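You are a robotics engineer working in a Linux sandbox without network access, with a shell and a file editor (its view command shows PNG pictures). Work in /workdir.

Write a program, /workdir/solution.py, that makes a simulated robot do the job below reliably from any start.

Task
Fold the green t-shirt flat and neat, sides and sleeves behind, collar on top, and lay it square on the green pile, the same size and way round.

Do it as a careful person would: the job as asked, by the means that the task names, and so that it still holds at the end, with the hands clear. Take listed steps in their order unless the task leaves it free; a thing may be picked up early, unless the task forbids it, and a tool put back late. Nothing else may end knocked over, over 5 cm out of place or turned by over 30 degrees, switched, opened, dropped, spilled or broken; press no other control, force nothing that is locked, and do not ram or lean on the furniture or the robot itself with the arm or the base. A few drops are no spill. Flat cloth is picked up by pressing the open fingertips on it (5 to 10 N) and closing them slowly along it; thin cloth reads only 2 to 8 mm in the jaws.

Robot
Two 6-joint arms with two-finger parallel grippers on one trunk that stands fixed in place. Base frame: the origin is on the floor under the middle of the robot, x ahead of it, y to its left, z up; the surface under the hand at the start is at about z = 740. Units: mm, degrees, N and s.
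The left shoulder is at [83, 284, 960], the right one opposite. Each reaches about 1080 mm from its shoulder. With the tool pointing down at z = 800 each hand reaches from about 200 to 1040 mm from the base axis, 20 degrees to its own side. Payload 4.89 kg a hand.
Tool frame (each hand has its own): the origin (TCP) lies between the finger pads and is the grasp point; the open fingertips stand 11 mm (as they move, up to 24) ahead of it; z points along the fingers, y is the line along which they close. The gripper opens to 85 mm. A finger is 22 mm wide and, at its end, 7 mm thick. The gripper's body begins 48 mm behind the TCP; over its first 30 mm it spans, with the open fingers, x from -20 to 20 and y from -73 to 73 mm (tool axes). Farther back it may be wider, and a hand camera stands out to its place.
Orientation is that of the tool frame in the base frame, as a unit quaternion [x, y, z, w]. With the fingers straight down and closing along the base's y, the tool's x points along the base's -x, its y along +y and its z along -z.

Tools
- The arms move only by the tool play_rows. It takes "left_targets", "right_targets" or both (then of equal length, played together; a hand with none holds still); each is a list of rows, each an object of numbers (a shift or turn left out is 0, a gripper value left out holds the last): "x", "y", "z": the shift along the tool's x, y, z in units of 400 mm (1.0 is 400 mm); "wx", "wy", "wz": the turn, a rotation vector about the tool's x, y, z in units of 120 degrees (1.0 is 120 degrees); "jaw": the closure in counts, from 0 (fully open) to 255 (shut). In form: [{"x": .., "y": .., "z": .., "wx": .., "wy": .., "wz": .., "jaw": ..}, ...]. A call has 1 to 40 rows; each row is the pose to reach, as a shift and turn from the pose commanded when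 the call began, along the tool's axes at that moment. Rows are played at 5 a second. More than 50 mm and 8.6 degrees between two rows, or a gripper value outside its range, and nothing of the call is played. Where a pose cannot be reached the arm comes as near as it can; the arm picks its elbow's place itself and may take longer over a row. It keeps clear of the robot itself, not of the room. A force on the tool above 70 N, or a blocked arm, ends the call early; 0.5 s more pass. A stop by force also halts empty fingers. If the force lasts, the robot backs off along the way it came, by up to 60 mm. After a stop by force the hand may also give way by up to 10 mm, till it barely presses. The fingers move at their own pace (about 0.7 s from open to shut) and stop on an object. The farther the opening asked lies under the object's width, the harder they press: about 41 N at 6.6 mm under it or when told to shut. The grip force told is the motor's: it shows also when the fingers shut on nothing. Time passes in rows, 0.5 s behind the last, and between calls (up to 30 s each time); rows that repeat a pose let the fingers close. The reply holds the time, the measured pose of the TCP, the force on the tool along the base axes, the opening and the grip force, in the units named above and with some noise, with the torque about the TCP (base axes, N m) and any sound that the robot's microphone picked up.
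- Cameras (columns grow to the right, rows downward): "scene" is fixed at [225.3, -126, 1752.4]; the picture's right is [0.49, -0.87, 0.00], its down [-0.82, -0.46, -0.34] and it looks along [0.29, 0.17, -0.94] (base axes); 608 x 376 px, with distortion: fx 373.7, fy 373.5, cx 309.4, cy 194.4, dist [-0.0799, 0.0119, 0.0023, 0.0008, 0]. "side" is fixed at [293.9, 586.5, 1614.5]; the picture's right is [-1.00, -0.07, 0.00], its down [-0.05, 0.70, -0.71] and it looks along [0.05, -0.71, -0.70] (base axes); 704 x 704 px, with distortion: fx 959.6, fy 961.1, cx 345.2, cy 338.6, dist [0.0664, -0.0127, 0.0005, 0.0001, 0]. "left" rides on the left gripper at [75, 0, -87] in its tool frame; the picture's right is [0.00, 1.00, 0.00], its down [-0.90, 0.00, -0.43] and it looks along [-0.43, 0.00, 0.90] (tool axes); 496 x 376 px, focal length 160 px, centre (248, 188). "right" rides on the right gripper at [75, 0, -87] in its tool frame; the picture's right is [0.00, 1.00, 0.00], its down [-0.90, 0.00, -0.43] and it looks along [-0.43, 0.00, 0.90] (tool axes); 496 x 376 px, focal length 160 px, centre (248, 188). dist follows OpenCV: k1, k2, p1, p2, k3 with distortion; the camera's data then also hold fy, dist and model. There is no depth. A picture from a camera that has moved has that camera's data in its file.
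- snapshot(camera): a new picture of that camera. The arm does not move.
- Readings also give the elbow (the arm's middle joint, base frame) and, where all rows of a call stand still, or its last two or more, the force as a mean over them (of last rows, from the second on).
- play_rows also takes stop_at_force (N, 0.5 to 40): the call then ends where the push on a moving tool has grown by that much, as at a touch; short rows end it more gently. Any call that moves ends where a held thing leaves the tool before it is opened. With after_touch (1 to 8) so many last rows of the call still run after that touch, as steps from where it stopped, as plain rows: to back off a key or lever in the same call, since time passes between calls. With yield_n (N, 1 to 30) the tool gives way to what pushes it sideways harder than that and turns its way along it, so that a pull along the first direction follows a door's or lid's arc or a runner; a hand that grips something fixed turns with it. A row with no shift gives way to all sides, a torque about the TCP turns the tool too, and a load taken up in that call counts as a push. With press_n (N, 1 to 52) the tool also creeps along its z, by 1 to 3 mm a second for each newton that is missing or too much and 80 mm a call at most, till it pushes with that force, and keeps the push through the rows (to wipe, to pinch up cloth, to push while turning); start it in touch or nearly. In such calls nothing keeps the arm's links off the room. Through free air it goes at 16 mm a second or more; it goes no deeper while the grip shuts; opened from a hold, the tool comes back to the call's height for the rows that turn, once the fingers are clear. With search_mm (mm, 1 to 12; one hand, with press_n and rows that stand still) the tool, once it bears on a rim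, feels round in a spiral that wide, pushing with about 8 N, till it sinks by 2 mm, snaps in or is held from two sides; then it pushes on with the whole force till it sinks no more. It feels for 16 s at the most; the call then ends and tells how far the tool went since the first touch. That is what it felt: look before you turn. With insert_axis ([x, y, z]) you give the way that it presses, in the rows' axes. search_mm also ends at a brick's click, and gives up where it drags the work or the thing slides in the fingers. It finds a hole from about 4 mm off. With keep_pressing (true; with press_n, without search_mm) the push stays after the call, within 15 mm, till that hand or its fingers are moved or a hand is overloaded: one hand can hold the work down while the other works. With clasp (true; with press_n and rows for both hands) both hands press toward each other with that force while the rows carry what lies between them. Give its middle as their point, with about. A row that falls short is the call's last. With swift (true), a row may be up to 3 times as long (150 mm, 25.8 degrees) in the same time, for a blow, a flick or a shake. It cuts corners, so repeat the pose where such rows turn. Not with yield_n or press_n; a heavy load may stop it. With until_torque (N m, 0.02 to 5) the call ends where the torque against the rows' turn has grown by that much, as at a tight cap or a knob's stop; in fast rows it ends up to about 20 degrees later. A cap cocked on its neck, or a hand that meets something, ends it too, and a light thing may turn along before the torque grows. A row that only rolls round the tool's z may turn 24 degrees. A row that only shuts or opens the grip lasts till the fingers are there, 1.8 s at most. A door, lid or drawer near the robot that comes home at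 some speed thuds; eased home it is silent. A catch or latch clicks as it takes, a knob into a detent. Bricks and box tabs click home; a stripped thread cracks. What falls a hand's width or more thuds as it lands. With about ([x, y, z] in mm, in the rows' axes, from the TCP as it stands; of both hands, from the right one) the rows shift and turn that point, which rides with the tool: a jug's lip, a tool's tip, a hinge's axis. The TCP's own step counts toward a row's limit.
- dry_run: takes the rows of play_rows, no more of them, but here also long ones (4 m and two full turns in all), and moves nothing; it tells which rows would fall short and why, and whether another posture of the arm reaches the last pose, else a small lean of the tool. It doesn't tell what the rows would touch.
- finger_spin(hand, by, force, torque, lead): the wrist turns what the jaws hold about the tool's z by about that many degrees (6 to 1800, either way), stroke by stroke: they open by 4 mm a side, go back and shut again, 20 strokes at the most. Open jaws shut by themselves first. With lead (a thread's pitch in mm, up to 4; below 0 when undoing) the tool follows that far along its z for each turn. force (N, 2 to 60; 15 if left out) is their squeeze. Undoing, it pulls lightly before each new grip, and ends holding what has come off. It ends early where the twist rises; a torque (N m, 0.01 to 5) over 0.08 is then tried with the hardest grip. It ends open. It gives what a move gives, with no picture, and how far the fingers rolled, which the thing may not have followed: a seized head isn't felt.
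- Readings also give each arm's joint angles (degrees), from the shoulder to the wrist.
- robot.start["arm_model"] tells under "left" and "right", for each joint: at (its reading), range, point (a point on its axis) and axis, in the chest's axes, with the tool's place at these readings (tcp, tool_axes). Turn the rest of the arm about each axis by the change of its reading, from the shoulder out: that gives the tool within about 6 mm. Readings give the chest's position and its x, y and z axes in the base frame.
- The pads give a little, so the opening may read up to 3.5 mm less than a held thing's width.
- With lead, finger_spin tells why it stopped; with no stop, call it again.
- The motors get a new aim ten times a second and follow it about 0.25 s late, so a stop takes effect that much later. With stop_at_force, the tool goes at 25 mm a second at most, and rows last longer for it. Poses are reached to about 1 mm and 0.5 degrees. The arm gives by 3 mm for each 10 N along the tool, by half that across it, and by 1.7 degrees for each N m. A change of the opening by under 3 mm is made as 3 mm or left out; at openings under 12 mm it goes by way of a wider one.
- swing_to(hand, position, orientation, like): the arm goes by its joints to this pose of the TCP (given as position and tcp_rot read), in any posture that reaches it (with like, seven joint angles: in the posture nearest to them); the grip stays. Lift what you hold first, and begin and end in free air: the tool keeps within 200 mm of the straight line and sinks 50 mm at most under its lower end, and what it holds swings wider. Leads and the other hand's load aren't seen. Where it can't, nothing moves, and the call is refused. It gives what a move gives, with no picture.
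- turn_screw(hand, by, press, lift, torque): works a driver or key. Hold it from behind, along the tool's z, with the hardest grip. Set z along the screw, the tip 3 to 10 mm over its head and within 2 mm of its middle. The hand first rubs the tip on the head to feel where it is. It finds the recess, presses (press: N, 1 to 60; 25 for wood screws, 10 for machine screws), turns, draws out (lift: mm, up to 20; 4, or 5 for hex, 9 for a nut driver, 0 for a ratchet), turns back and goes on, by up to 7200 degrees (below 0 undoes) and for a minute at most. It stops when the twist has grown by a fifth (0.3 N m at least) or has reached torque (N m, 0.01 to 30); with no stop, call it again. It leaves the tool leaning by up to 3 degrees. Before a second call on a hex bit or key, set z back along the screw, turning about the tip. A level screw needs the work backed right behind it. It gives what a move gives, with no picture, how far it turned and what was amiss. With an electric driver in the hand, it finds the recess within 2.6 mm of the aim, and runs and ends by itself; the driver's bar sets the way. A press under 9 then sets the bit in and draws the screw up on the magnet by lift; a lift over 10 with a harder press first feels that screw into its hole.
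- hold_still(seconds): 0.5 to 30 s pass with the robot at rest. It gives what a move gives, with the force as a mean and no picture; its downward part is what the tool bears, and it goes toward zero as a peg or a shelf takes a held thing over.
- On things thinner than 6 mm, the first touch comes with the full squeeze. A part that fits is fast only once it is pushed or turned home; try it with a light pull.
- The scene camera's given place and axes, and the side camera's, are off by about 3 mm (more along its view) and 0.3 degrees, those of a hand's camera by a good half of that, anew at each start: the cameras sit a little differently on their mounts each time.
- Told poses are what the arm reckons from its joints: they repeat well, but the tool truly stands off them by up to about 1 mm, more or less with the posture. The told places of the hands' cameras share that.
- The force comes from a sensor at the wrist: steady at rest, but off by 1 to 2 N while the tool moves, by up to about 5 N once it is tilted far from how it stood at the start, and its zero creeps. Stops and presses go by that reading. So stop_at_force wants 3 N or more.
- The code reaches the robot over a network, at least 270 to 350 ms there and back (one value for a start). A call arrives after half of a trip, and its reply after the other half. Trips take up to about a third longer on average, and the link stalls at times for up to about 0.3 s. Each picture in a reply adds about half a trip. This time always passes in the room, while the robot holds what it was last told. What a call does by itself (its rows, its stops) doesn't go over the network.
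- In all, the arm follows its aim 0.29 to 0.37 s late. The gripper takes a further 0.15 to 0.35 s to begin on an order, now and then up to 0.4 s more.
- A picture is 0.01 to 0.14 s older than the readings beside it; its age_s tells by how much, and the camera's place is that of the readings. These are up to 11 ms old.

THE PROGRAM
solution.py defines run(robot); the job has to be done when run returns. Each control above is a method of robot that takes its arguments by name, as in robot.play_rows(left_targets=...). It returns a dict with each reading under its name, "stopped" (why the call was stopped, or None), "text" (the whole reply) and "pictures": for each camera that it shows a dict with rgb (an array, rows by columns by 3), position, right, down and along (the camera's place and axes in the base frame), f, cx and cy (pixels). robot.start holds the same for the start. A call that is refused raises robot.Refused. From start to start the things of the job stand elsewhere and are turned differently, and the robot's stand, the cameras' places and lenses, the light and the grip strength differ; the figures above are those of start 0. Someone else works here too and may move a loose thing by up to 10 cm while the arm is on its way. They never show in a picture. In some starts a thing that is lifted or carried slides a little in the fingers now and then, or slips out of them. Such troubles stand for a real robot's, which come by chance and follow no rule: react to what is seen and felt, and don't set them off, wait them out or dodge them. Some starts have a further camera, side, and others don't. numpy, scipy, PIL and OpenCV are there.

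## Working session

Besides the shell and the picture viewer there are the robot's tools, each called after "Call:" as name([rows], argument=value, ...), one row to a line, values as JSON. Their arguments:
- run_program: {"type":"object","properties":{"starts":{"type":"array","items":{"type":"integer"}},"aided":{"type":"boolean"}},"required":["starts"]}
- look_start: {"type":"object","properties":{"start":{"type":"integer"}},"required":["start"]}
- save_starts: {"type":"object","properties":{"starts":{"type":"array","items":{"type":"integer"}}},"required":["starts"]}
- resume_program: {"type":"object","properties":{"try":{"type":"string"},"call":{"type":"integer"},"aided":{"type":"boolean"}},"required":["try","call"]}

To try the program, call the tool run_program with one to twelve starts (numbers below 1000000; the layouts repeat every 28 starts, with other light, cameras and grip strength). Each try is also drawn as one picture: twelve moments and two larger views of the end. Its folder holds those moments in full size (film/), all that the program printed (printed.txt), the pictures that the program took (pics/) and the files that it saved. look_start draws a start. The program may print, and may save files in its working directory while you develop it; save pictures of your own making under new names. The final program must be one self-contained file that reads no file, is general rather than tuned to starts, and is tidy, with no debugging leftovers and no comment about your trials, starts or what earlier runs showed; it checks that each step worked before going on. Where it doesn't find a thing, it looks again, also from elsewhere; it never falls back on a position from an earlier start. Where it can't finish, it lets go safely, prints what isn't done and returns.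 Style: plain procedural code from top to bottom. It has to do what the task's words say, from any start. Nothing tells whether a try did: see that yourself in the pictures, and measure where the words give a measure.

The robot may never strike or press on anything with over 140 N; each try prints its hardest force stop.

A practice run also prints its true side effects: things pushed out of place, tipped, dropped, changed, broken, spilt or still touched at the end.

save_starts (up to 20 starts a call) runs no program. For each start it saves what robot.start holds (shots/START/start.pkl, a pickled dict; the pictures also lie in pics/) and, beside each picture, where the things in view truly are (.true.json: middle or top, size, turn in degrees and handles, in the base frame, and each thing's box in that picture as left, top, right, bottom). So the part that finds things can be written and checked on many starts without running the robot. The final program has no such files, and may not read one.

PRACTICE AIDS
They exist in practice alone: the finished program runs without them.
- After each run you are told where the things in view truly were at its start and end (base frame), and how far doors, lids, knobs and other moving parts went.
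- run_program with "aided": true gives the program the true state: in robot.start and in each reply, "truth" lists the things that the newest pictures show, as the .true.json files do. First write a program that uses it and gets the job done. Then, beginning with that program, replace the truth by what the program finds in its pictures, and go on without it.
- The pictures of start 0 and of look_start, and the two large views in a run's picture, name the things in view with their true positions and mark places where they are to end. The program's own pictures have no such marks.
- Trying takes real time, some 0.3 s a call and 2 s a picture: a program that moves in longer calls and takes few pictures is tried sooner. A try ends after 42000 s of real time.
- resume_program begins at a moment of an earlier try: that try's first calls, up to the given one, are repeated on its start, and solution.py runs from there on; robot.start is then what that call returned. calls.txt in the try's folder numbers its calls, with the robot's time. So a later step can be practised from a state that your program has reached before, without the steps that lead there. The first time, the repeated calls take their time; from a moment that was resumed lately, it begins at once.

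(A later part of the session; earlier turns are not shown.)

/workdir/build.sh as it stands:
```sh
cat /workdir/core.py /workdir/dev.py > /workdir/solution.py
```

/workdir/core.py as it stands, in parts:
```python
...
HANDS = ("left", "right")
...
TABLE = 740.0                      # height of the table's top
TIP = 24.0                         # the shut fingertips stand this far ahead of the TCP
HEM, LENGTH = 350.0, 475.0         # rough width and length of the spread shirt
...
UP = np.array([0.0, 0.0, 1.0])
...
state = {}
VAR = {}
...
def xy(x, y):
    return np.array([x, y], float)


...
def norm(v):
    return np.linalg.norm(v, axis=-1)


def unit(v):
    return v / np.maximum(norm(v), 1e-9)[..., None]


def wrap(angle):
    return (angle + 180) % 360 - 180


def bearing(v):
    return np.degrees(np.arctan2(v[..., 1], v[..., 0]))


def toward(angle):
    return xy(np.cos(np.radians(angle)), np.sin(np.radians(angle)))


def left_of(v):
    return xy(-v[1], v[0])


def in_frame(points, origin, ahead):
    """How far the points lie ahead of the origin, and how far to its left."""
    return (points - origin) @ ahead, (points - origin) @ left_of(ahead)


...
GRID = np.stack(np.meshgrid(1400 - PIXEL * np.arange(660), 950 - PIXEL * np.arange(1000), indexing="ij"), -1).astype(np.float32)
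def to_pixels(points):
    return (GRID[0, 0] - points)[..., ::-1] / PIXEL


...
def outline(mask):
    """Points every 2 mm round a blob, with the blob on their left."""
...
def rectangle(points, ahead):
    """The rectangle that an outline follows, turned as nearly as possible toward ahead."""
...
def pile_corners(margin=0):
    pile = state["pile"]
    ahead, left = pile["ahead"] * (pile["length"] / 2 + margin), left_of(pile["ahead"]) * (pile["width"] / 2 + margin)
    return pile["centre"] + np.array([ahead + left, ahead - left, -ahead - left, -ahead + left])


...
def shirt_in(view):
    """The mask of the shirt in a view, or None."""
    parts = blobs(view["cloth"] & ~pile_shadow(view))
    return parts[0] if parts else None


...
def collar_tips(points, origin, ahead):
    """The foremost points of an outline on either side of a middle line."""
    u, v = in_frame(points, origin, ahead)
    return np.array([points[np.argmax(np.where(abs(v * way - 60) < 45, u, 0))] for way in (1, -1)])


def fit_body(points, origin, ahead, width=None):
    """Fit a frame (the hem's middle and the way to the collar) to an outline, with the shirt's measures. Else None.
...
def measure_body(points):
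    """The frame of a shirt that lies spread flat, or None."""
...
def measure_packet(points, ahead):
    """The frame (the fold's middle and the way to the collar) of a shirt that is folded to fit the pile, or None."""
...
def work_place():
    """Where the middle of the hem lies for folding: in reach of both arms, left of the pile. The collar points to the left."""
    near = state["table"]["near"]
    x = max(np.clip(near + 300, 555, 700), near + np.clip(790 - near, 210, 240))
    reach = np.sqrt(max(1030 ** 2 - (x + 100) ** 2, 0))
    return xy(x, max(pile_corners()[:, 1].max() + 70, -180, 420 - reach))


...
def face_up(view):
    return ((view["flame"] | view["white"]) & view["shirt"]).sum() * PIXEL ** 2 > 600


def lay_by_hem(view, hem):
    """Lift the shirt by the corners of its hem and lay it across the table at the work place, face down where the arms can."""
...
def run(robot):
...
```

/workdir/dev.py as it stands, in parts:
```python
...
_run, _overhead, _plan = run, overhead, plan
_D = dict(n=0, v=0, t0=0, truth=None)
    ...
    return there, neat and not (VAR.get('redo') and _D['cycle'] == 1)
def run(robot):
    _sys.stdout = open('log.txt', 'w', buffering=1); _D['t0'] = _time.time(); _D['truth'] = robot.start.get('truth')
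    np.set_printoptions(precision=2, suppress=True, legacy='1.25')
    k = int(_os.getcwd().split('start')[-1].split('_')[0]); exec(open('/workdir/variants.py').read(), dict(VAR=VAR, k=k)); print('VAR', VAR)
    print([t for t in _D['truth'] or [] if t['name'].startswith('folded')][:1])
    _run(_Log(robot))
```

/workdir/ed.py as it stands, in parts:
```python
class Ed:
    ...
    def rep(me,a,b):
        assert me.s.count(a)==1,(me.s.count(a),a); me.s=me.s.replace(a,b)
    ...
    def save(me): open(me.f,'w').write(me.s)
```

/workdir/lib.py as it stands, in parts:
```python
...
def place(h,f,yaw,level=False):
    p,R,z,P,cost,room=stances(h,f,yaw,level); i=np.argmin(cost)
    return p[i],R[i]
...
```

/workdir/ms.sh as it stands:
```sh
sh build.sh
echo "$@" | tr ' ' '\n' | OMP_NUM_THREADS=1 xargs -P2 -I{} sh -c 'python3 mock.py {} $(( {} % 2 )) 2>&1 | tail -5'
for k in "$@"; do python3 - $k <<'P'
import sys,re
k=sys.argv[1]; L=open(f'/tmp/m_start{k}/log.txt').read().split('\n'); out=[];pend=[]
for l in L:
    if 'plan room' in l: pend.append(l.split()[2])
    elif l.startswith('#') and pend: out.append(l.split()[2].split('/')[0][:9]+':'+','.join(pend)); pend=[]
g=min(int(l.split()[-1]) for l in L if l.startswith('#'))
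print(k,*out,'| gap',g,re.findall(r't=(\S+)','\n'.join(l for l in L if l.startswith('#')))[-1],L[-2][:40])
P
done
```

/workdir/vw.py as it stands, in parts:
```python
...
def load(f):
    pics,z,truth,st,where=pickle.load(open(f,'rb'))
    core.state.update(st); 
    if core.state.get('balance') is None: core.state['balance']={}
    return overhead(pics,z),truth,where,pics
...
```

```bash
cd /workdir; cat > e19.py <<'E'
# predictors of the final collar offset
import glob,pickle,sys,re,numpy as np
from vw import *
R=[];N=[]
for f in sorted(sum([glob.glob(f'runs/{r}_start*/log.txt') for r in sys.argv[1:]],[])):
  d=f[:-8]; log=open(f).read()
  start=re.search(r"^(\[\{'name': 'folded.*)$",log,re.M)
  if not start: continue
  start=eval(start.group(1))[0]; c=np.array(start['centre'][:2]); pa=toward(start['yaw']+90)
  for n,part in enumerate(log.split('\nCYCLE ')[1:]):
    var=eval(part.split('\n')[0][2:]); part=part.split('take_back')[0]
    m=list(re.finditer(r'carry_to_pile/carry/carry t=\S+ l (\[.*?\]) F(\[.*?\]) o(\S+) r (\[.*?\]) F(\[.*?\]) o(\S+).*\n(?:    !.*\n)?    hang (.*)',part))
    fin=re.findall(r'inspect_pile truth (.*) neck (.*) open',part)
    if not m or not fin: continue
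    m=m[-1]; l,r=np.array(eval(m.group(1))),np.array(eval(m.group(4))); h=eval(m.group(7))
    if not h: continue
    W=[(f'{d}/{v}.pkl',w) for v,w in re.findall(r'view (v\d+) after call \d+ (\S+)',part)]
    pk=[f for f,w in W if w.startswith('fold_hem')][-1]; st=[f for f,w in W if w.startswith('fold_sides')][-1]
    T=lambda truth:[x for x in truth if x['name']=='green t-shirt'][0]
    view,truth,_,_=load(st); pts=outline(shirt_in(view)); b=fit_body(pts,xy(pts[:,0].mean(),pts[:,1].min()),xy(0,1)); rc=rectangle(pts,xy(0,1))
    tips=collar_tips(pts,b['origin'],b['ahead']).mean(0) if b else np.array(T(truth)['neck'][:2])
    view,truth,_,_=load(pk); pts=outline(shirt_in(view)); p=measure_packet(pts,rc['ahead']); t=T(truth)
    pv=lambda q:in_frame(np.array(q[:2],float),p['origin'],p['ahead'])
    u,v=in_frame(pts,p['origin'],p['ahead']); up=(u>150)&(u<210); omid=(v[up].max()+v[up].min())/2
    F=lambda q:in_frame(np.array(q[:2],float),c,pa)[1]
    mid=F((l+r)/2)
    fn=F(eval(fin[-1][1])); fh=F(np.mean(eval(fin[-1][0])[:2],0))
    row=[pv(t['neck'])[1],pv(tips)[1],pv(np.mean(t['own_corners'][:2],0))[1],omid,wrap(bearing(p['ahead'])-bearing(rc['ahead'])),var.get('aim',0),mid,F(h[2])-mid,F(np.mean(h[0][:2],0))-mid,fn,fh,start['yaw'],wrap(start['yaw']+90-bearing(p['ahead'])),l[2]-r[2]]
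    R.append(row); N.append(f'{d[5:]}.{n+1}')
    print('%-16s'%N[-1],'pk neck %4.0f est %4.0f hem %4.0f omid %4.0f foldskew %4.1f | aim %d mid %3.0f | hang neck %4.0f hem %4.0f | final neck %4.0f hem %4.0f | yaw %3.0f turn %3.0f dz %3.0f'%tuple(row))
pickle.dump((N,R),open('e19.pkl','wb'))
R=np.array(R); np.set_printoptions(precision=2,suppress=True,linewidth=200); print(R.mean(0)); print(R.std(0)); print(np.corrcoef(R.T)[[7,8,9,10]])
E
python e19.py 014 015
```

```text
014_start56.1    pk neck   13 est   10 hem    8 omid    1 foldskew  1.8 | aim 0 mid  -1 | hang neck  -31 hem  -30 | final neck  -32 hem  -34 | yaw -114 turn -112 dz   1
014_start56.2    pk neck    2 est   -1 hem   10 omid   -2 foldskew -0.4 | aim 0 mid  -1 | hang neck    4 hem  -25 | final neck    1 hem  -25 | yaw -114 turn -113 dz   2
014_start57.1    pk neck   12 est    8 hem    7 omid   -1 foldskew -0.7 | aim 0 mid  -2 | hang neck  -37 hem  -21 | final neck  -41 hem  -26 | yaw -75 turn -66 dz   0
014_start61.1    pk neck    1 est    4 hem   -1 omid   -9 foldskew  0.1 | aim 0 mid   1 | hang neck  -12 hem   -5 | final neck  -29 hem   -3 | yaw -89 turn -83 dz   2
014_start63.1    pk neck    5 est    3 hem   15 omid   -4 foldskew  1.2 | aim 0 mid  -0 | hang neck    1 hem  -15 | final neck  -10 hem  -18 | yaw -107 turn -105 dz   1
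014_start64.1    pk neck    5 est    1 hem    7 omid   -1 foldskew  0.4 | aim 0 mid   1 | hang neck  -13 hem  -32 | final neck  -19 hem  -33 | yaw -113 turn -108 dz   2
014_start67.1    pk neck  -15 est  -16 hem  -14 omid  -10 foldskew  4.3 | aim 0 mid  -4 | hang neck   -4 hem   -1 | final neck  -20 hem  -11 | yaw -105 turn -104 dz   2
014_start68.1    pk neck   12 est    8 hem   15 omid    4 foldskew -1.7 | aim 0 mid  -1 | hang neck   -1 hem  -19 | final neck  -15 hem  -30 | yaw -109 turn -101 dz   0
014_start69.1    pk neck    8 est    7 hem   10 omid    1 foldskew -0.6 | aim 0 mid   2 | hang neck   13 hem  -13 | final neck  -23 hem  -17 | yaw -107 turn -103 dz  -8
014_start69.2    pk neck   -8 est  -11 hem    7 omid  -10 foldskew  1.6 | aim 0 mid   1 | hang neck   14 hem    6 | final neck   -1 hem   -1 | yaw -107 turn -105 dz  -8
014_start70.1    pk neck    3 est    2 hem    9 omid   -7 foldskew  1.7 | aim 0 mid   0 | hang neck  -26 hem   -8 | final neck  -30 hem  -10 | yaw -72 turn -68 dz   1
014_start72.1    pk neck   16 est   11 hem   10 omid   -0 foldskew -1.3 | aim 0 mid  -1 | hang neck  -22 hem  -20 | final neck  -24 hem  -23 | yaw -59 turn -52 dz  -0
014_start72.2    pk neck    9 est    8 hem   21 omid   10 foldskew -4.1 | aim 0 mid  -0 | hang neck    8 hem   -6 | final neck   14 hem   -9 | yaw -59 turn -59 dz   2
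014_start76.1    pk neck    6 est    6 hem   -2 omid   -4 foldskew -0.9 | aim 0 mid   7 | hang neck  -16 hem  -16 | final neck  -24 hem  -19 | yaw -65 turn -58 dz   0
014_start79.1    pk neck    5 est    0 hem   -1 omid   -9 foldskew  1.1 | aim 0 mid  17 | hang neck    2 hem  -32 | final neck   15 hem  -21 | yaw -71 turn -65 dz  -9
014_start79.2    pk neck    6 est    6 hem   -1 omid   -8 foldskew -0.4 | aim 0 mid  13 | hang neck   12 hem  -25 | final neck    5 hem  -24 | yaw -71 turn -69 dz  -9
015_start102.1   pk neck   -5 est    1 hem    5 omid    1 foldskew -0.4 | aim 2 mid   8 | hang neck   18 hem  -14 | final neck   21 hem   -8 | yaw -82 turn -82 dz  -1
015_start107.1   pk neck    4 est    4 hem   -4 omid   -1 foldskew -0.9 | aim 0 mid  12 | hang neck    8 hem  -12 | final neck   -7 hem   -5 | yaw -71 turn -65 dz -11
015_start107.2   pk neck    2 est    2 hem   -6 omid   -4 foldskew -0.6 | aim 0 mid  13 | hang neck   -3 hem   -8 | final neck  -11 hem    0 | yaw -71 turn -71 dz  -8
015_start109.1   pk neck   -4 est   -5 hem  -13 omid   -5 foldskew -0.5 | aim 0 mid   4 | hang neck    2 hem   -8 | final neck  -18 hem   -6 | yaw -84 turn -78 dz  -4
015_start109.2   pk neck   -5 est   -3 hem    9 omid   -8 foldskew  3.5 | aim 0 mid   4 | hang neck   12 hem  -11 | final neck   -4 hem   -7 | yaw -84 turn -84 dz  -6
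015_start110.1   pk neck   21 est   18 hem   -9 omid    3 foldskew -2.7 | aim 2 mid   9 | hang neck  -13 hem  -24 | final neck  -20 hem  -29 | yaw -84 turn -80 dz   3
015_start110.2   pk neck    4 est    1 hem  -15 omid   -3 foldskew -0.7 | aim 2 mid   9 | hang neck   -0 hem  -15 | final neck   -9 hem   -6 | yaw -84 turn -83 dz   4
015_start111.1   pk neck    9 est   12 hem   24 omid    8 foldskew -2.7 | aim 2 mid  14 | hang neck   32 hem    6 | final neck   29 hem   12 | yaw -96 turn -97 dz  -6
015_start111.2   pk neck   -3 est    0 hem   -3 omid    1 foldskew -0.6 | aim 2 mid  14 | hang neck   30 hem  -15 | final neck   19 hem   -3 | yaw -96 turn -99 dz  -4
015_start85.1    pk neck  -15 est  -14 hem    0 omid    2 foldskew  0.7 | aim 2 mid   7 | hang neck    9 hem   -6 | final neck   12 hem   -3 | yaw -75 turn -80 dz   1
015_start85.2    pk neck   -6 est   -2 hem   -3 omid    2 foldskew  0.1 | aim 2 mid   7 | hang neck   28 hem   -2 | final neck   40 hem    2 | yaw -75 turn -75 dz   1
015_start87.1    pk neck    3 est    3 hem   -3 omid   -8 foldskew  1.5 | aim 2 mid  15 | hang neck   10 hem  -33 | final neck   17 hem  -28 | yaw -79 turn -75 dz -13
015_start87.2    pk neck    3 est    1 hem   -7 omid   -1 foldskew  0.9 | aim 2 mid  15 | hang neck  -10 hem  -10 | final neck  -22 hem   -2 | yaw -79 turn -81 dz -13
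015_start88.1    pk neck    1 est   -0 hem    1 omid    3 foldskew -1.5 | aim 2 mid   8 | hang neck    1 hem   -4 | final neck   -8 hem   -6 | yaw -82 turn -76 dz   2
015_start93.1    pk neck    4 est    2 hem   19 omid    5 foldskew -1.2 | aim 0 mid   1 | hang neck    5 hem  -40 | final neck    5 hem  -46 | yaw -93 turn -90 dz   2
015_start93.2    pk neck    1 est    1 hem   -8 omid   -7 foldskew -1.2 | aim 0 mid   2 | hang neck    6 hem   -0 | final neck   10 hem   -0 | yaw -93 turn -92 dz   1
015_start97.1    pk neck    2 est   -0 hem  -12 omid   -8 foldskew  0.1 | aim 0 mid   5 | hang neck   -1 hem  -15 | final neck  -30 hem  -13 | yaw -107 turn -104 dz  -8
015_start97.2    pk neck  -13 est  -15 hem  -14 omid  -10 foldskew  3.4 | aim 0 mid   3 | hang neck   37 hem    7 | final neck    7 hem    6 | yaw -107 turn -113 dz  -8
[  2.44   1.54   1.75  -2.35  -0.02   0.59   5.36   1.82 -13.79  -5.89 -13.08 -87.62 -85.23  -2.56]
[ 8.11  7.24 10.39  5.27  1.75  0.91  5.94 16.94 11.55 19.41 13.04 16.37 17.2   5.06]
[[-0.5  -0.37 -0.02  0.06  0.01  0.33  0.38  1.    0.41  0.83  0.51 -0.15 -0.26 -0.35]
 [-0.51 -0.44 -0.18 -0.1   0.11  0.11 -0.06  0.41  1.    0.19  0.9   0.   -0.08 -0.04]
 [-0.35 -0.21  0.13  0.22 -0.13  0.46  0.46  0.83  0.19  1.    0.35  0.13  0.01 -0.17]
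 [-0.53 -0.4  -0.3  -0.12  0.09  0.29  0.29  0.51  0.9   0.35  1.    0.15  0.04 -0.22]]
```

```bash
cd /workdir; cat lay.py; cat > e20.py <<'E'
# hem-lay plans per layout: which skew, where the near hand gets
import sys,re,subprocess,core,numpy as np
from core import *
L=[]
for l in subprocess.run('python lay.py',shell=True,capture_output=True,text=True).stdout.strip().split('\n'):
    t=eval(re.search(r'\{.*\}',l).group(0)); p=[float(x) for x in re.search(r'pile \[(.*?)\]',l).group(1).split()]; yaw=float(re.search(r'\] (-?\d+) place',l).group(1))
    L.append((t,np.array(p),yaw))
import pickle; pickle.dump(L,open('lays.pkl','wb'))
E
python e20.py; cat > e21.py <<'E'
import sys,pickle,core,numpy as np
from core import *
L=pickle.load(open('lays.pkl','rb'))
class Stop(Exception): pass
def fake_pinch(poses,*a): state['P']=poses; raise Stop
core.pinch=fake_pinch; _plan=core.plan
def plan(ways,holding=()):
    r=_plan(ways,holding); state['rooms'].append(int(max(r[1],-999))); return r
core.plan=plan
for k in map(int,sys.argv[1:]):
    t,p,yaw=L[k]; state.update(table=t,pile=dict(centre=p,ahead=toward(yaw),length=231,width=209,top=781),misses=0)
    pl=work_place(); s='%2d place %s'%(k,pl.round())
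    for case in (0,1):
        if case==0: c=xy(max(t['near']+15,370)+150,min(pl[1]+260,t['left']-280)-80); hem=[c+xy(-15,165),c+xy(15,-165)]
        else: hem=[pl+xy(-170,0),pl+xy(170,0)]
        along=unit(hem[1]-hem[0]); inw=left_of(along); m=np.zeros(GRID.shape[:2],np.uint8)
        cv2.fillConvexPoly(m,to_pixels(np.array([hem[0],hem[1],hem[1]+300*inw,hem[0]+300*inw])).astype(np.int32),1)
        view=dict(shirt=m>0,flame=m>2,white=m>2); state['rooms']=[]; state['P']=None
        try: lay_by_hem(view,hem)
        except Stop: pass
        if state['P']:
            tips={h:[(leg[-1][0]+TIP*leg[-1][1].apply(UP)) for leg in state['P'][h]] for h in HANDS}
            s+=' | %-22s'%state['rooms']+' '.join('%s (%3.0f %3.0f %4.0f) travel %3.0f'%(h[0],*tips[h][3],tips[h][3][1]-tips[h][-1][1]) for h in HANDS)
        else: s+=' | %s none'%state['rooms']
    print(s,flush=True)
E
python e21.py 15 14 11 8 16 6 2 18 12 13 5 23 0
```

```text
import json,glob,pickle,time,numpy as np,core
from core import *
NEAR={0:188,1:182,2:290,3:346,4:336,5:530,6:588,7:288,8:192,9:244,11:394,15:244,23:338,13:536,12:490}
TAB={}
for f in sorted(glob.glob('/workdir/runs/00[78]_start*/v06.pkl')):
    TAB[int(f.split('start')[1].split('/')[0])]=pickle.load(open(f,'rb'))[3]['table']
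def setup(k):
    t=json.load(open(glob.glob(f'/workdir/shots/{k}/pics/*scene.true.json')[0]))['things']
    p=[x for x in t if x['name'].startswith('folded')][0]; heap=np.array(t[0]['centre'][:2])
    near=NEAR.get(k,max(185,heap[0]-215))
    state['table']=TAB.get(k) or dict(near=near,far=near+700,left=heap[1]+600,right=heap[1]-800)
    state['pile']=dict(centre=np.array(p['centre'][:2]),ahead=toward(p['yaw']+90),length=227,width=205,top=781)
    return heap
def report(poses):
    poses={h:sum(w,[]) for h,w in poses.items()}
    L,R=[[arm(h,*q) for q in poses[h]] for h in HANDS]
    lean=lambda h:max(int(np.degrees(np.arccos(np.clip(-q[1].apply(UP)[2],-1,1)))) for q in poses[h])
    return 'roomL',min(int(a[1][0]) for a in L),'roomR',min(int(a[1][0]) for a in R),'gap',min(int(gap(a[0],b[0])[0]) for a,b in zip(L,R)),'lean',lean('left'),lean('right')
if __name__=='__main__':
    for k in range(28):
        heap=setup(k); place=work_place(); print(k,{a:int(b) for a,b in state['table'].items()},'heap',heap.round(),'pile',state['pile']['centre'].round(),round(bearing(state['pile']['ahead'])),'place',place.round())
15 place [555.  81.] | [-999, -23, 3, 17]    l (688 701 1228) travel 617 r (422 507 1236) travel 423 | [-54, -23, 3, 17]     l (688 701 1228) travel 617 r (422 507 1236) travel 423
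14 place [638. -25.] | [-33, -4, 19]         l (789 617 1228) travel 639 r (487 483 1236) travel 505 | [-33, -4, 20]         l (789 617 1228) travel 639 r (487 483 1236) travel 505
11 place [692. -31.] | [4, -999, 6, 16]      l (825 636 1228) travel 664 r (559 442 1236) travel 470 | [4, -17, 6, 16]       l (825 636 1228) travel 664 r (559 442 1236) travel 470
 8 place [555. -51.] | [19]                  l (720 524 1226) travel 572 r (390 524 1236) travel 572 | [19]                  l (720 524 1226) travel 572 r (390 524 1236) travel 572
16 place [555. -58.] | [22]                  l (720 517 1226) travel 572 r (390 517 1236) travel 572 | [22]                  l (720 517 1226) travel 572 r (390 517 1236) travel 572
 6 place [796. -63.] | [12]                  l (961 472 1233) travel 532 r (631 472 1236) travel 532 | [12]                  l (961 472 1233) travel 532 r (631 472 1236) travel 532
 2 place [588. -64.] | [20]                  l (753 511 1226) travel 572 r (423 511 1236) travel 572 | [20]                  l (753 511 1226) travel 572 r (423 511 1236) travel 572
18 place [555. -75.] | [18]                  l (720 500 1226) travel 572 r (390 500 1235) travel 572 | [21]                  l (720 500 1225) travel 572 r (390 500 1236) travel 572
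12 place [732. -80.] | [-8, 8, 20]           l (883 563 1229) travel 639 r (581 428 1236) travel 505 | [-8, 1, 19]           l (883 563 1229) travel 639 r (581 428 1236) travel 505
13 place [ 778. -105.] | [16]                  l (943 470 1233) travel 572 r (613 470 1236) travel 572 | [16]                  l (943 470 1233) travel 572 r (613 470 1236) travel 572
 5 place [ 778. -115.] | [16]                  l (943 460 1233) travel 572 r (613 460 1236) travel 572 | [16]                  l (943 460 1233) travel 572 r (613 460 1236) travel 572
23 place [ 640. -180.] | [18]                  l (805 380 1228) travel 557 r (475 380 1233) travel 557 | [19]                  l (805 380 1228) travel 557 r (475 380 1232) travel 557
 0 place [ 555. -153.] | [19]                  l (720 422 1226) travel 572 r (390 422 1236) travel 572 | [16]                  l (720 422 1226) travel 572 r (390 422 1232) travel 572
```

```bash
cd /workdir; cat ed.py; cat > p16.py <<'E'
from ed import Ed
e=Ed()
e.rep('''    top = place + xy(0, LENGTH + drag)
    lift = [((left + right) / 2 + 60 * inward, TABLE + 200, line)]
    lays = [[((lift[0][0] + top) / 2, TABLE + LENGTH + 40, (line + skew) / 2), (top, TABLE + LENGTH + 10, skew),
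             (top - xy(0, 110), TABLE + 400, skew), (top - xy(0, 310), TABLE + 250, skew / 2), (top - xy(0, 435), TABLE + 100, 0),
             (place + xy(0, 18 + drag / 3), TABLE + 25, 0), (place + xy(0, 18), TABLE + 12, 0), (place + xy(0, 3), TABLE + 12, 0)]
            for skew in (0, 12, 24, 36)]
''','''    lift, lays = [((left + right) / 2 + 60 * inward, TABLE + 200, line)], []
    for skew in range(0, 31, 5):       # where the right hand can't reach as far as the left one, it stays behind
        top = place + xy(0, LENGTH + drag) + (HEM / 2 - 10) * (toward(-skew) - xy(1, 0)) + xy(VAR['side'], 0)
        lays.append([((lift[0][0] + top) / 2, TABLE + LENGTH + 30 + VAR['high'], (line + skew) / 2), (top, TABLE + LENGTH + VAR['high'], skew),
                     (top - xy(VAR['side'] / 2, 110), TABLE + 400, skew), (xy(place[0], top[1] - 300), TABLE + 250, skew / 2),
                     (place + xy(0, 40 + drag), TABLE + 100, 0), (place + xy(0, 18 + drag / 3), TABLE + 25, 0),
                     (place + xy(0, 18), TABLE + 12, 0), (place + xy(0, 3), TABLE + 12, 0)])
''')
e.rep("if room > 12:\n            break\n    room, poses","if room > 8:\n            break\n    room, poses")
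e.rep("pause = 0 if inward is None else 2","pause = 0 if inward is None else VAR['pause']")
e.rep("pile_corners()[:, 1].max() + 70","pile_corners()[:, 1].max() + VAR['margin']")
e.rep('''        ahead = unit(collar.mean(0) - waist)
''','''        collar_shows = 72 < norm(collar[0] - collar[1]) < 130
        ahead = unit(collar.mean(0) - waist) if collar_shows or not width else ahead
''')
e.rep('''    if not 72 < norm(collar[0] - collar[1]) < 130:
        return None''','''    if not (collar_shows or width):
        return None''')
e.save()
E
python p16.py; sed -i 's/^for k in map(int,sys.argv\[1:\]):/VAR.update(eval(sys.argv[1]))\nfor k in map(int,sys.argv[2:]):/' e21.py
python e21.py "dict(side=0,high=10,margin=70,pause=2)" 15 14 11 12 6 8 &
python e21.py "dict(side=-40,high=10,margin=55,pause=2)" 15 14 11 12 6 8 > /tmp/b.txt; wait; cat /tmp/b.txt;  python e21.py "dict(side=0,high=60,margin=55,pause=2)" 15 14 11 12 6 8
```

```text
class Ed:
    def __init__(me,f='core.py'): me.f=f; me.s=open(f).read()
    def rep(me,a,b):
        assert me.s.count(a)==1,(me.s.count(a),a); me.s=me.s.replace(a,b)
    def cut(me,a,b,new):
        i=me.s.index(a); j=me.s.index(b,i) if b else len(me.s); me.s=me.s[:i]+new+me.s[j:]
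    def save(me): open(me.f,'w').write(me.s)
15 place [555.  81.] | [-999, -27, -1, 19]   l (709 604 1228) travel 520 r (390 518 1236) travel 434 | [-54, -27, -1, 18]    l (709 604 1226) travel 520 r (390 518 1236) travel 434
14 place [638. -25.] | [-33, -7, 17]         l (798 550 1228) travel 572 r (473 493 1236) travel 515 | [-33, -7, 17]         l (798 550 1228) travel 572 r (473 493 1236) travel 515
11 place [692. -31.] | [4, -20, 4, 17]       l (846 539 1229) travel 567 r (527 454 1236) travel 482 | [4, -20, 4, 17]       l (846 539 1229) travel 567 r (527 454 1236) travel 482
12 place [732. -80.] | [-8, -1, 20]          l (892 495 1229) travel 572 r (567 438 1236) travel 515 | [-8, -1, 19]          l (892 495 1229) travel 572 r (567 438 1236) travel 515
 6 place [796. -63.] | [12]                  l (961 472 1233) travel 532 r (631 472 1236) travel 532 | [12]                  l (961 472 1233) travel 532 r (631 472 1236) travel 532
 8 place [555. -51.] | [19]                  l (720 524 1226) travel 572 r (390 524 1236) travel 572 | [19]                  l (720 524 1226) travel 572 r (390 524 1236) travel 572
15 place [555.  66.] | [-999, -16, 10]       l (675 604 1226) travel 535 r (350 546 1236) travel 478 | [-43, -16, 10]        l (675 604 1226) travel 535 r (350 546 1236) travel 478
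14 place [638. -40.] | [-5, 20]              l (762 535 1228) travel 572 r (433 506 1236) travel 543 | [-5, 21]              l (762 535 1226) travel 572 r (433 506 1236) travel 543
11 place [692. -46.] | [-20, 5, 22]          l (812 529 1228) travel 572 r (487 472 1236) travel 515 | [-20, 5, 19]          l (812 529 1228) travel 572 r (487 472 1236) travel 515
12 place [732. -95.] | [5, 17]               l (856 480 1229) travel 572 r (527 452 1236) travel 543 | [5, 21]               l (856 480 1229) travel 572 r (527 452 1236) travel 543
 6 place [796. -78.] | [18]                  l (921 472 1232) travel 547 r (591 472 1236) travel 547 | [18]                  l (921 472 1232) travel 547 r (591 472 1236) travel 547
 8 place [555. -66.] | [18]                  l (680 509 1226) travel 572 r (350 509 1235) travel 572 | [21]                  l (680 509 1226) travel 572 r (350 509 1235) travel 572
15 place [555.  66.] | [-999, -999, -17, 7, 17]l (700 604 1279) travel 535 r (390 491 1286) travel 422 | [-70, -43, -17, 7, 22]l (700 604 1278) travel 535 r (390 491 1286) travel 422
14 place [638. -40.] | [-999, -11, 13]       l (798 535 1279) travel 572 r (473 478 1286) travel 515 | [-36, -11, 13]        l (798 535 1279) travel 572 r (473 478 1286) travel 515
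11 place [692. -46.] | [1, -28, -3, 19]      l (846 529 1280) travel 572 r (527 443 1286) travel 487 | [1, -28, -3, 19]      l (846 529 1279) travel 572 r (527 443 1286) travel 487
12 place [732. -95.] | [21]                  l (897 480 1283) travel 572 r (567 480 1286) travel 572 | [18]                  l (897 480 1283) travel 572 r (567 480 1286) travel 572
 6 place [796. -78.] | [0, 16]               l (960 472 1283) travel 547 r (631 443 1286) travel 518 | [0, 16]               l (960 472 1283) travel 547 r (631 443 1286) travel 518
 8 place [555. -66.] | [15]                  l (720 509 1278) travel 572 r (390 509 1286) travel 572 | [15]                  l (720 509 1278) travel 572 r (390 509 1286) travel 572
```

```bash
cd /workdir; cat > p17.py <<'E'
from ed import Ed
e=Ed()
e.rep(" + xy(VAR['side'], 0)"," - xy(VAR['side'] * skew, 0)")
e.rep("(top - xy(VAR['side'] / 2, 110), TABLE + 400, skew)","(xy((top[0] + place[0]) / 2, top[1] - 110), TABLE + 400, skew)")
e.save()
e=Ed('dev.py')
e.rep('''def run(robot):''','''_open_out, _lay_by_hem, _ready_to_fold = open_out, lay_by_hem, ready_to_fold
def open_out(view, steps, ends):
    if _D.get('hems', 0) < len(VAR.get('hemtest', [])) and steps[-2:] == ['hem'] * 2: steps.pop()
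    return _open_out(view, steps, ends)
def lay_by_hem(view, hem):
    n = _D['hems'] = _D.get('hems', 0) + 1; T = VAR.get('hemtest')
    if T: VAR.update(T[(n - 1) % len(T)]); print('HEMLAY', n, T[(n - 1) % len(T)])
    return _lay_by_hem(view, hem)
def ready_to_fold(view):
    body = _ready_to_fold(view); print('    ready', bool(body), 'flat', bool(measure_body(view['outline'])), 'up', face_up(view))
    return body if _D.get('hems', 0) >= len(VAR.get('hemtest', [])) else None
def run(robot):''')
e.save()
E
python p17.py
cat > variants.py <<'E'
L = [127, 155, 183, 211, 239, 267, 295, 323, 351, 123, 151, 179]
i = L.index(k) if k in L else k
T = [dict(side=4, high=10, pause=2), dict(side=4, high=10, pause=0), dict(side=4, high=50, pause=2), dict(side=4, high=50, pause=0)]
VAR.update(steps=8, once=True, waist=18, shoulder=17, depth=43, low=-3, aim=1, margin=[55, 70][i % 3 == 2], hemtest=(T + T)[i % 4:][:4])
E
python e21.py "dict(side=4,high=10,margin=55,pause=2)" 15 14 11 12 6 &
python e21.py "dict(side=4,high=50,margin=70,pause=2)" 15 14 11 12 6 > /tmp/b.txt; wait; cat /tmp/b.txt; grep -h -A1 'inspect \[' runs/015_*/log.txt | grep -v '^--' | paste - - | cut -c1-200
```

```text
15 place [555.  66.] | [-999, -21, 10]       l (675 604 1226) travel 535 r (350 546 1236) travel 478 | [-54, -21, 10]        l (675 604 1226) travel 535 r (350 546 1236) travel 478
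14 place [638. -40.] | [-20, 13]             l (782 535 1228) travel 572 r (453 506 1236) travel 543 | [-20, 13]             l (782 535 1226) travel 572 r (453 506 1236) travel 543
11 place [692. -46.] | [13]                  l (857 529 1233) travel 572 r (527 529 1236) travel 572 | [11]                  l (857 529 1232) travel 572 r (527 529 1236) travel 572
12 place [732. -95.] | [-3, 19]              l (876 480 1229) travel 572 r (547 452 1236) travel 543 | [-3, 17]              l (876 480 1229) travel 572 r (547 452 1236) travel 543
 6 place [796. -78.] | [12]                  l (961 472 1233) travel 547 r (631 472 1236) travel 547 | [12]                  l (961 472 1233) travel 547 r (631 472 1236) travel 547
15 place [555.  81.] | [-999, -34, -2, 14]   l (649 604 1268) travel 520 r (330 518 1276) travel 434 | [-66, -34, -2, 20]    l (649 604 1266) travel 520 r (330 518 1276) travel 434
14 place [638. -25.] | [-999, -13, 15]       l (758 550 1268) travel 572 r (433 493 1276) travel 515 | [-46, -13, 18]        l (758 550 1268) travel 572 r (433 493 1276) travel 515
11 place [692. -31.] | [-999, -25, 8]        l (812 539 1269) travel 567 r (484 477 1276) travel 505 | [-58, -25, 8]         l (812 539 1269) travel 567 r (484 477 1276) travel 505
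12 place [732. -80.] | [14]                  l (897 495 1273) travel 572 r (567 495 1276) travel 572 | [14]                  l (897 495 1273) travel 572 r (567 495 1276) travel 572
 6 place [796. -63.] | [2, 18]               l (940 472 1273) travel 532 r (611 443 1276) travel 503 | [2, 17]               l (940 472 1273) travel 532 r (611 443 1276) travel 503
    inspect [-120.82  -99.32] [119.96 123.77] [232.33 210.55] (118.14478673752228, 23.380314895777328) [ 1.65 -3.9 ] 0.9810368187540921	    verdict True True
    inspect [-117.37 -102.8 ] [126.25 117.91] [231.09 209.63] (124.14657987467403, -4.289524914570933) [ 16.8  -11.87] 0.9995888365878796	    verdict True True
    inspect [-120.89 -108.19] [135.02 100.87] [232.12 210.  ] (128.60224539833874, -8.970751249700887) [13.01 -8.71] 0.9946901103582402	    verdict True True
    inspect [-124.37 -116.28] [131.91 119.66] [231.49 208.51] (127.08859936855548, -17.569582604050893) [ 13.71 -13.27] 0.9922148406085353	    verdict True True
    inspect [-131.87 -104.7 ] [128.73 108.06] [231.69 209.7 ] (126.3271026175684, -1.0028340510869003) [ 19.69 -14.39] 0.9993403811033651	    verdict True True
    inspect [-111.85 -133.18] [145.11 108.79] [232.14 210.05] (141.31212505281823, -17.420311043171093) [ 28.77 -21.69] 0.9955930012696576	    verdict True False
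    inspect [-118.12 -109.73] [129.95 109.34] [231.6  209.59] (127.68723721791928, -7.345992595608869) [17.18 -7.04] 0.9983663984960844	    verdict True True
    inspect [-117.01  -98.86] [131.81 116.46] [231.18 209.24] (127.48856766414916, 32.07392195253965) [17.24 16.07] 0.9987096249170482	    verdict True True
    inspect [-111.35 -109.17] [135.94 113.21] [231.01 209.39] (134.7566265697457, 20.631663717176234) [26.09  5.68] 0.9985126112025635	    verdict True True
    inspect [-127.35 -104.84] [124.7  110.56] [230.99 208.99] (123.81899262490735, 15.05935839907772) [6.31 5.07] 0.9999861230080186	    verdict True True
    inspect [-124.34 -104.73] [133.13 130.51] [230.99 209.13] (120.62111186000551, 29.603190003537932) [13.72 23.45] 0.9902683672001736	    verdict True True
    inspect [-133.86 -100.88] [126.62 120.1 ] [232.48 210.63] (121.75653447405054, 17.58877486900727) [13.55 12.49] 0.9992493349991738	    verdict True True
    inspect [-131.2  -111.18] [122.71 116.66] [231.57 210.24] (118.88330108336521, -18.788161498814084) [20.42 -8.35] 0.9892061397001346	    verdict True True
    inspect [-128.21 -103.49] [129.04 105.2 ] [232.44 209.84] (126.98946685825658, -4.846481984704955) [ 7.63 -3.94] 0.9980307364684401	    verdict True True
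    inspect [-130.62 -116.11] [108.8  119.16] [234.09 210.47] (107.5408727765489, -6.597172957285142) [ 14.51 -15.36] 0.9999997971091563	    verdict True True
    inspect [-119.92 -110.01] [124.2 133.6] [234.78 211.16] (120.98844822961628, 8.306458285519335) [ 8.62 -6.9 ] 0.9999734383755343	    verdict True False
    inspect [-114.1  -111.09] [128.37 103.83] [231.13 209.96] (126.03714848335896, -10.442327630038157) [12.58  7.46] 0.9952202797675795	    verdict True True
    inspect [-120.44 -103.41] [126.88 108.1 ] [231.35 209.94] (121.95926625093826, 13.070861424084114) [12.2  -1.26] 0.9991696582910796	    verdict True True
    inspect [-118.5  -115.22] [130.85 102.56] [231.42 208.92] (124.21079032932275, -29.090862259277245) [  2.62 -27.62] 0.984185173968454	    verdict True True
    inspect [-116.24  -97.78] [132.17  98.79] [230.72 208.66] (131.12049214405585, 9.480102362893362) [ 19.1  -19.07] 0.9995122608819114	    verdict True True
```

```bash
cd /workdir; time sh ms.sh 15 11
```

```text
15 draw_out:30 draw_out:18 lay_by_he:-67,-34,-2,21 lay_by_he:-999,-22,11 lay_by_he:-55,-22,11 lay_by_he:-999,-999,-2,1,1,1,1 draw_out:30 draw_out:18 lay_by_ap:18 | gap 12 264.4 Not done: the shirt wasn't found, so it 
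11 draw_out:25 draw_out:22 lay_by_he:-5,-24,9 lay_by_he:5,-11,20 lay_by_he:5,-11,18 lay_by_he:-5,-24,-5,-5,-5,-5,-5 draw_out:22 draw_out:23 lay_by_ap:22 | gap 6 280.8 Not done: the shirt wasn't found, so it 
real	0m45.001s
user	1m24.403s
sys	0m0.601s
```

```bash
cd /workdir; grep -E 'ready|HEMLAY|steps \[|gap [0-9]$|gap 1[0-9]$' /tmp/m_start15/log.txt /tmp/m_start11/log.txt | cut -c1-250; sed -n 1,200p mock.py | grep -n -i -E 'hem|flip|face' | head -20
```

```text
/tmp/m_start15/log.txt:    ready False flat False up False
/tmp/m_start15/log.txt:    steps [] None
/tmp/m_start15/log.txt:    ready False flat False up False
/tmp/m_start15/log.txt:    steps ['tip'] None
/tmp/m_start15/log.txt:HEMLAY 1 {'side': 4, 'high': 50, 'pause': 0}
/tmp/m_start15/log.txt:#42 [11s] lay_by_hem/lay_by_hem/hang_and_lay/lay_down/carry/carry t=76.4 l [717.8, 355.4, 1064.7] F[0, 0, 0] o3.0 r [370.7, 292.0, 1065.9] F[0, 0, 0] o3.0 gap 13
/tmp/m_start15/log.txt:    ready False flat False up False
/tmp/m_start15/log.txt:    steps ['tip', 'hem'] None
/tmp/m_start15/log.txt:HEMLAY 2 {'side': 4, 'high': 10, 'pause': 2}
/tmp/m_start15/log.txt:    ready True flat True up False
/tmp/m_start15/log.txt:    steps ['tip', 'hem', 'hem'] None
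/tmp/m_start15/log.txt:HEMLAY 3 {'side': 4, 'high': 10, 'pause': 0}
/tmp/m_start15/log.txt:    ready False flat False up False
/tmp/m_start15/log.txt:    steps ['tip', 'hem', 'hem'] None
/tmp/m_start15/log.txt:HEMLAY 4 {'side': 4, 'high': 50, 'pause': 2}
/tmp/m_start15/log.txt:#90 [35s] lay_by_hem/lay_by_hem/hang_and_lay/carry/carry t=171.0 l [654.7, 608.3, 1290.9] F[0, 0, 0] o3.0 r [326.8, 493.4, 1281.5] F[0, 0, 0] o3.0 gap 12
/tmp/m_start15/log.txt:    ready False flat False up False
/tmp/m_start15/log.txt:    steps ['tip', 'hem', 'hem'] None
/tmp/m_start15/log.txt:    ready False flat False up False
/tmp/m_start15/log.txt:    steps ['tip', 'hem', 'hem', 'tip'] None
/tmp/m_start11/log.txt:    ready False flat False up False
/tmp/m_start11/log.txt:    steps [] None
/tmp/m_start11/log.txt:    ready False flat False up False
/tmp/m_start11/log.txt:    steps ['tip'] None
/tmp/m_start11/log.txt:HEMLAY 1 {'side': 4, 'high': 50, 'pause': 0}
/tmp/m_start11/log.txt:#42 [10s] lay_by_hem/lay_by_hem/hang_and_lay/lay_down/carry/carry t=76.2 l [876.9, 204.6, 993.6] F[0, 0, 0] o3.0 r [523.1, 178.6, 993.6] F[0, 0, 0] o3.0 gap 13
/tmp/m_start11/log.txt:    ready False flat False up False
/tmp/m_start11/log.txt:    steps ['tip', 'hem'] None
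/tmp/m_start11/log.txt:HEMLAY 2 {'side': 4, 'high': 10, 'pause': 2}
/tmp/m_start11/log.txt:#58 [15s] lay_by_hem/lay_by_hem/hang_and_lay/carry/carry t=105.2 l [825.4, 534.7, 1251.0] F[0, 0, 0] o3.0 r [488.7, 452.6, 1241.4] F[0, 0, 0] o3.0 gap 11
/tmp/m_start11/log.txt:    ready True flat True up False
/tmp/m_start11/log.txt:    steps ['tip', 'hem', 'hem'] None
/tmp/m_start11/log.txt:HEMLAY 3 {'side': 4, 'high': 10, 'pause': 0}
/tmp/m_start11/log.txt:    ready False flat False up False
/tmp/m_start11/log.txt:    steps ['tip', 'hem', 'hem'] None
/tmp/m_start11/log.txt:HEMLAY 4 {'side': 4, 'high': 50, 'pause': 2}
/tmp/m_start11/log.txt:#89 [33s] lay_by_hem/lay_by_hem/hang_and_lay/carry/carry t=170.0 l [857.1, 529.1, 1288.9] F[0, 0, 0] o3.0 r [502.1, 499.7, 1276.0] F[0, 0, 0] o3.0 gap 6
/tmp/m_start11/log.txt:    ready False flat False up False
/tmp/m_start11/log.txt:    steps ['tip', 'hem', 'hem'] None
/tmp/m_start11/log.txt:    ready False flat False up False
/tmp/m_start11/log.txt:    steps ['tip', 'hem', 'hem', 'tip'] None
```

```bash
cd /workdir; sed -i 's/pause=0/pause=1/g' variants.py; time sh ms.sh 15 11; grep -E 'ready|HEMLAY|gap [0-9]$|gap 1[0-9]$' /tmp/m_start15/log.txt /tmp/m_start11/log.txt | cut -c1-220
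```

```text
15 draw_out:30 draw_out:18 lay_by_he:-67,-34,-2,21 lay_by_he:-999,-22,11 lay_by_he:-55,-22,11 lay_by_he:-999,-999,-2,1,1,1,1 draw_out:30 draw_out:18 lay_by_ap:18 | gap 12 265.4 Not done: the shirt wasn't found, so it 
11 draw_out:25 draw_out:22 lay_by_he:-5,-24,9 lay_by_he:5,-11,20 lay_by_he:5,-11,18 lay_by_he:-5,-24,-5,-5,-5,-5,-5 draw_out:25 draw_out:23 lay_by_ap:20 | gap 6 281.8 Not done: the shirt wasn't found, so it 
/tmp/m_start15/log.txt:    ready False flat False up False
/tmp/m_start15/log.txt:    ready False flat False up False
/tmp/m_start15/log.txt:HEMLAY 1 {'side': 4, 'high': 50, 'pause': 1}
/tmp/m_start15/log.txt:    ready False flat False up False
/tmp/m_start15/log.txt:HEMLAY 2 {'side': 4, 'high': 10, 'pause': 2}
/tmp/m_start15/log.txt:    ready True flat True up False
/tmp/m_start15/log.txt:HEMLAY 3 {'side': 4, 'high': 10, 'pause': 1}
/tmp/m_start15/log.txt:#74 [21s] lay_by_hem/lay_by_hem/hang_and_lay/carry/carry t=138.0 l [705.8, 376.1, 1279.0] F[0, 0, 0] o3.0 r [366.4, 322.6, 1266.0] F[0, 0, 0] o3.0 gap 14
/tmp/m_start15/log.txt:    ready False flat False up False
/tmp/m_start15/log.txt:HEMLAY 4 {'side': 4, 'high': 50, 'pause': 2}
/tmp/m_start15/log.txt:#90 [32s] lay_by_hem/lay_by_hem/hang_and_lay/carry/carry t=172.0 l [654.7, 608.2, 1290.9] F[0, 0, 0] o3.0 r [326.9, 493.4, 1281.5] F[0, 0, 0] o3.0 gap 12
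/tmp/m_start15/log.txt:    ready False flat False up False
/tmp/m_start15/log.txt:    ready False flat False up False
/tmp/m_start11/log.txt:    ready False flat False up False
/tmp/m_start11/log.txt:    ready False flat False up False
/tmp/m_start11/log.txt:HEMLAY 1 {'side': 4, 'high': 50, 'pause': 1}
/tmp/m_start11/log.txt:    ready False flat False up False
/tmp/m_start11/log.txt:HEMLAY 2 {'side': 4, 'high': 10, 'pause': 2}
/tmp/m_start11/log.txt:#58 [15s] lay_by_hem/lay_by_hem/hang_and_lay/carry/carry t=105.6 l [825.4, 534.8, 1250.9] F[0, 0, 0] o3.0 r [488.7, 452.6, 1241.4] F[0, 0, 0] o3.0 gap 12
/tmp/m_start11/log.txt:    ready True flat True up False
/tmp/m_start11/log.txt:HEMLAY 3 {'side': 4, 'high': 10, 'pause': 1}
/tmp/m_start11/log.txt:    ready False flat False up False
/tmp/m_start11/log.txt:HEMLAY 4 {'side': 4, 'high': 50, 'pause': 2}
/tmp/m_start11/log.txt:#90 [35s] lay_by_hem/lay_by_hem/hang_and_lay/carry/carry t=171.6 l [856.9, 529.1, 1288.9] F[0, 0, 0] o3.0 r [502.3, 499.8, 1276.0] F[0, 0, 0] o3.0 gap 6
/tmp/m_start11/log.txt:    ready False flat False up False
/tmp/m_start11/log.txt:    ready False flat False up False
real	0m43.184s
user	1m20.992s
sys	0m0.622s
```

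```bash
cd /workdir; cat mock.py | cut -c1-220
```

```text
"""Kinematic stand-in for the robot: catches programming errors before a slow run. The table shows recorded views."""
import pickle, sys, os, json, numpy as np, cv2
from scipy.spatial.transform import Rotation as Rot
sys.path.insert(0,'/workdir')
import solution as s
class Robot:
    class Refused(Exception): pass
    def __init__(me,k):
        me.start=pickle.load(open(f'/workdir/shots/{k}/start.pkl','rb'))
        f=[f for f in os.listdir(f'/workdir/shots/{k}/pics') if 'scene' in f and 'true' in f][0]
        me.truth=json.load(open(f'/workdir/shots/{k}/pics/'+f))['things']; me.start['truth']=me.truth
        me.pose={h:(np.array(me.start[h+'_position']),Rot.from_quat(me.start[h+'_tcp_rot'])) for h in ('left','right')}; me.t=0
        me.cam={}; me.open={'left':85.,'right':85.}; me.stage=0
        for h in me.pose:
            pic=me.start['pictures'][h]; p,R=me.pose[h]
            me.cam[h]={k:R.inv().apply(np.array(pic[k])-(p if k=='position' else 0)) for k in ('position','right','down','along')}
        me.pile=[t for t in me.truth if t['name'].startswith('folded')][0]; me.heap=np.array(me.truth[0]['centre'][:2])
        import lay; lay.setup(k%28); t=lay.state['table']; me.near=(t['near']+8,t['left']-3)
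    def world(me):
        im=np.zeros((660,1000,3),np.float32)+[120,118,115]; near,left=me.near; G=s.GRID
        im[(G[...,0]>near)&(G[...,0]<near+700)&(G[...,1]<left)&(G[...,1]>left-1400)]=s.WOOD; im=np.ascontiguousarray(im,np.float32)
        def poly(pts,o,a,c=(55,88,62)):
            u=s.toward(a); cv2.fillPoly(im,[(s.to_pixels(np.array([o+p[0]*u+p[1]*s.left_of(u) for p in pts]))*16).astype(np.int32)],c,shift=4)
        box=lambda a,b,w:[(a,-w),(b,-w),(b,w),(a,w)]
        def packet(o,a): poly(box(-110,110,100),o,a); poly([(-40,-25),(30,0),(-40,25)],o,a,(230,160,50)); poly(box(-70,-48,36),o,a,(220,220,215))
        packet(np.array(me.pile['centre'][:2]),me.pile['yaw']+90); me.flat=im.copy()
        im[:]=0
        half=[(0,172),(290,172),(290,215),(400,272),(445,175),(457,92),(475,55),(460,0)]; full=half+[(u,-v) for u,v in half[::-1]]
        st=me.stage
        if st==0: poly([(-90,0),(-60,-90),(20,-110),(100,-30),(60,60),(0,150),(-40,60)],me.heap,0)
        else:
            H=s.work_place()
            if me.short: pass
            elif me.open['left']<10 and st==1: poly([(100,-60),(100,60),(500,40),(500,-40)],np.array([max(near+200,520),max(H[1],-200)]),90)
            elif st==1: poly([(0,-270),(0,270),(-20,270),(-330,-100)] if me.apex else box(-330,0,168),np.array([min(max(near+15,370)+460,975),H[1]+260]),0)
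            elif st==2 and me.apex: poly(box(-330,0,168),np.array([min(max(near+15,370)+460,975),H[1]+260]),0)
            else:
                st-=me.apex
                if st==2: poly(full,H,90)
                if st==3: poly([(u,max(v,-86)) for u,v in full],H,90)
                if st==4: poly([(u,np.clip(v,-86,86)) for u,v in full],H,90)
                if st==5: poly([(max(u,232),np.clip(v,-86,86)) for u,v in full],H,90)
        return im
    apex=short=0
    def reply(me):
        r=dict(stopped=None,text='',time=round(me.t,1),pictures={})
        for h,(p,R) in me.pose.items():
            r[h+'_position']=np.round(p,1).tolist(); r[h+'_tcp_rot']=R.as_quat().tolist(); r[h+'_ft_force']=[0,0,0]; r[h+'_opening']=me.open[h]; r[h+'_ft_torque']=[0,0,0]
        return r
    def play_rows(me,left_targets=None,right_targets=None,swift=False,**kw):
        if left_targets and right_targets: assert len(left_targets)==len(right_targets)
        for h,t in (('left',left_targets),('right',right_targets)):
            if not t: continue
            if kw.get('stop_at_force')==3: t=t[:max(1,len(t)//2)]
            assert 1<=len(t)<=40; p0,R0=me.pose[h]; p,R=p0,R0; n=len(t)
            for q in t:
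                p1=p0+R0.apply(np.array([q.get(k,0) for k in 'xyz'])*400); R1=R0*Rot.from_rotvec(np.radians(np.array([q.get('w'+k,0) for k in 'xyz'])*120))
                m=3 if swift else 1
                assert np.linalg.norm(p1-p)<=50*m and np.degrees((R.inv()*R1).magnitude())<=8.6*m,(np.linalg.norm(p1-p),np.degrees((R.inv()*R1).magnitude()))
                assert 0<=q.get('jaw',0)<=255
                if 'jaw' in q:
                    if me.open[h]<10 and q['jaw']<255: assert {'let_go','lay_down'}&{f.name for f in __import__('traceback').extract_stack()[-4:]},'opened a holding hand'
                    if h=='left' and q['jaw']==255 and me.open[h]>10: me.stage+=1
                    if h=='right' and q['jaw']==255 and me.open[h]>10 and not left_targets and me.stage-me.apex==6: me.stage=0; me.short=1; me.heap=s.work_place()+[-50,170]
                    if h=='left' and me.short and me.stage==1 and q['jaw']<255 and me.open[h]<10: me.stage=me.short=0
                    me.open[h]=3. if q['jaw']==255 else 30.
                p,R=p1,R1
            me.pose[h]=(p,R)
        me.t+=n*.2+.8; return me.reply()
    def hold_still(me,seconds): me.t+=seconds; return me.reply()
    def snapshot(me,camera):
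        pic=dict(me.start['pictures'][camera])
        if camera in me.pose:
            p,R=me.pose[camera]
            for k,v in me.cam[camera].items(): pic[k]=(R.apply(v)+(p if k=='position' else 0)).tolist()
            H,W=pic['rgb'].shape[:2]; v,u=np.mgrid[0:H,0:W]; shirt=me.world()
            d=np.array(pic['along'])+((u-pic['cx'])/pic['f'])[...,None]*np.array(pic['right'])+((v-pic['cy'])/pic['f'])[...,None]*np.array(pic['down'])
            def at(im,z):
                P=np.array(pic['position'])+d*((z-pic['position'][2])/np.minimum(d[...,2],-1e-3))[...,None]; q=s.to_pixels(P[...,:2]).astype(np.float32)
                return cv2.remap(im,q[...,0],q[...,1],cv2.INTER_NEAREST)
            base=me.flat.copy(); pm=~((base==s.WOOD).all(-1)|(base[...,0]==120)); pile=base*pm[...,None]; base[pm]=s.WOOD
            out=at(base,740)
            for im,z in ((shirt,744),(pile.astype(np.float32),806 if me.stage-me.apex==6 and me.open['left']>10 else 781)):
                o=at(im,z); out=np.where(o.sum(-1,keepdims=True)>0,o,out)
            pic['rgb']=cv2.GaussianBlur(out,(0,0),.6).astype(np.uint8)
        return dict(stopped=None,text='',pictures={camera:pic},truth=me.truth)
if __name__=='__main__':
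    k=int(sys.argv[1]); os.makedirs(f'/tmp/m_start{k}',exist_ok=True); os.chdir(f'/tmp/m_start{k}')
    r=Robot(k); r.apex=int(sys.argv[2]) if len(sys.argv)>2 else 0; s.run(r)
```

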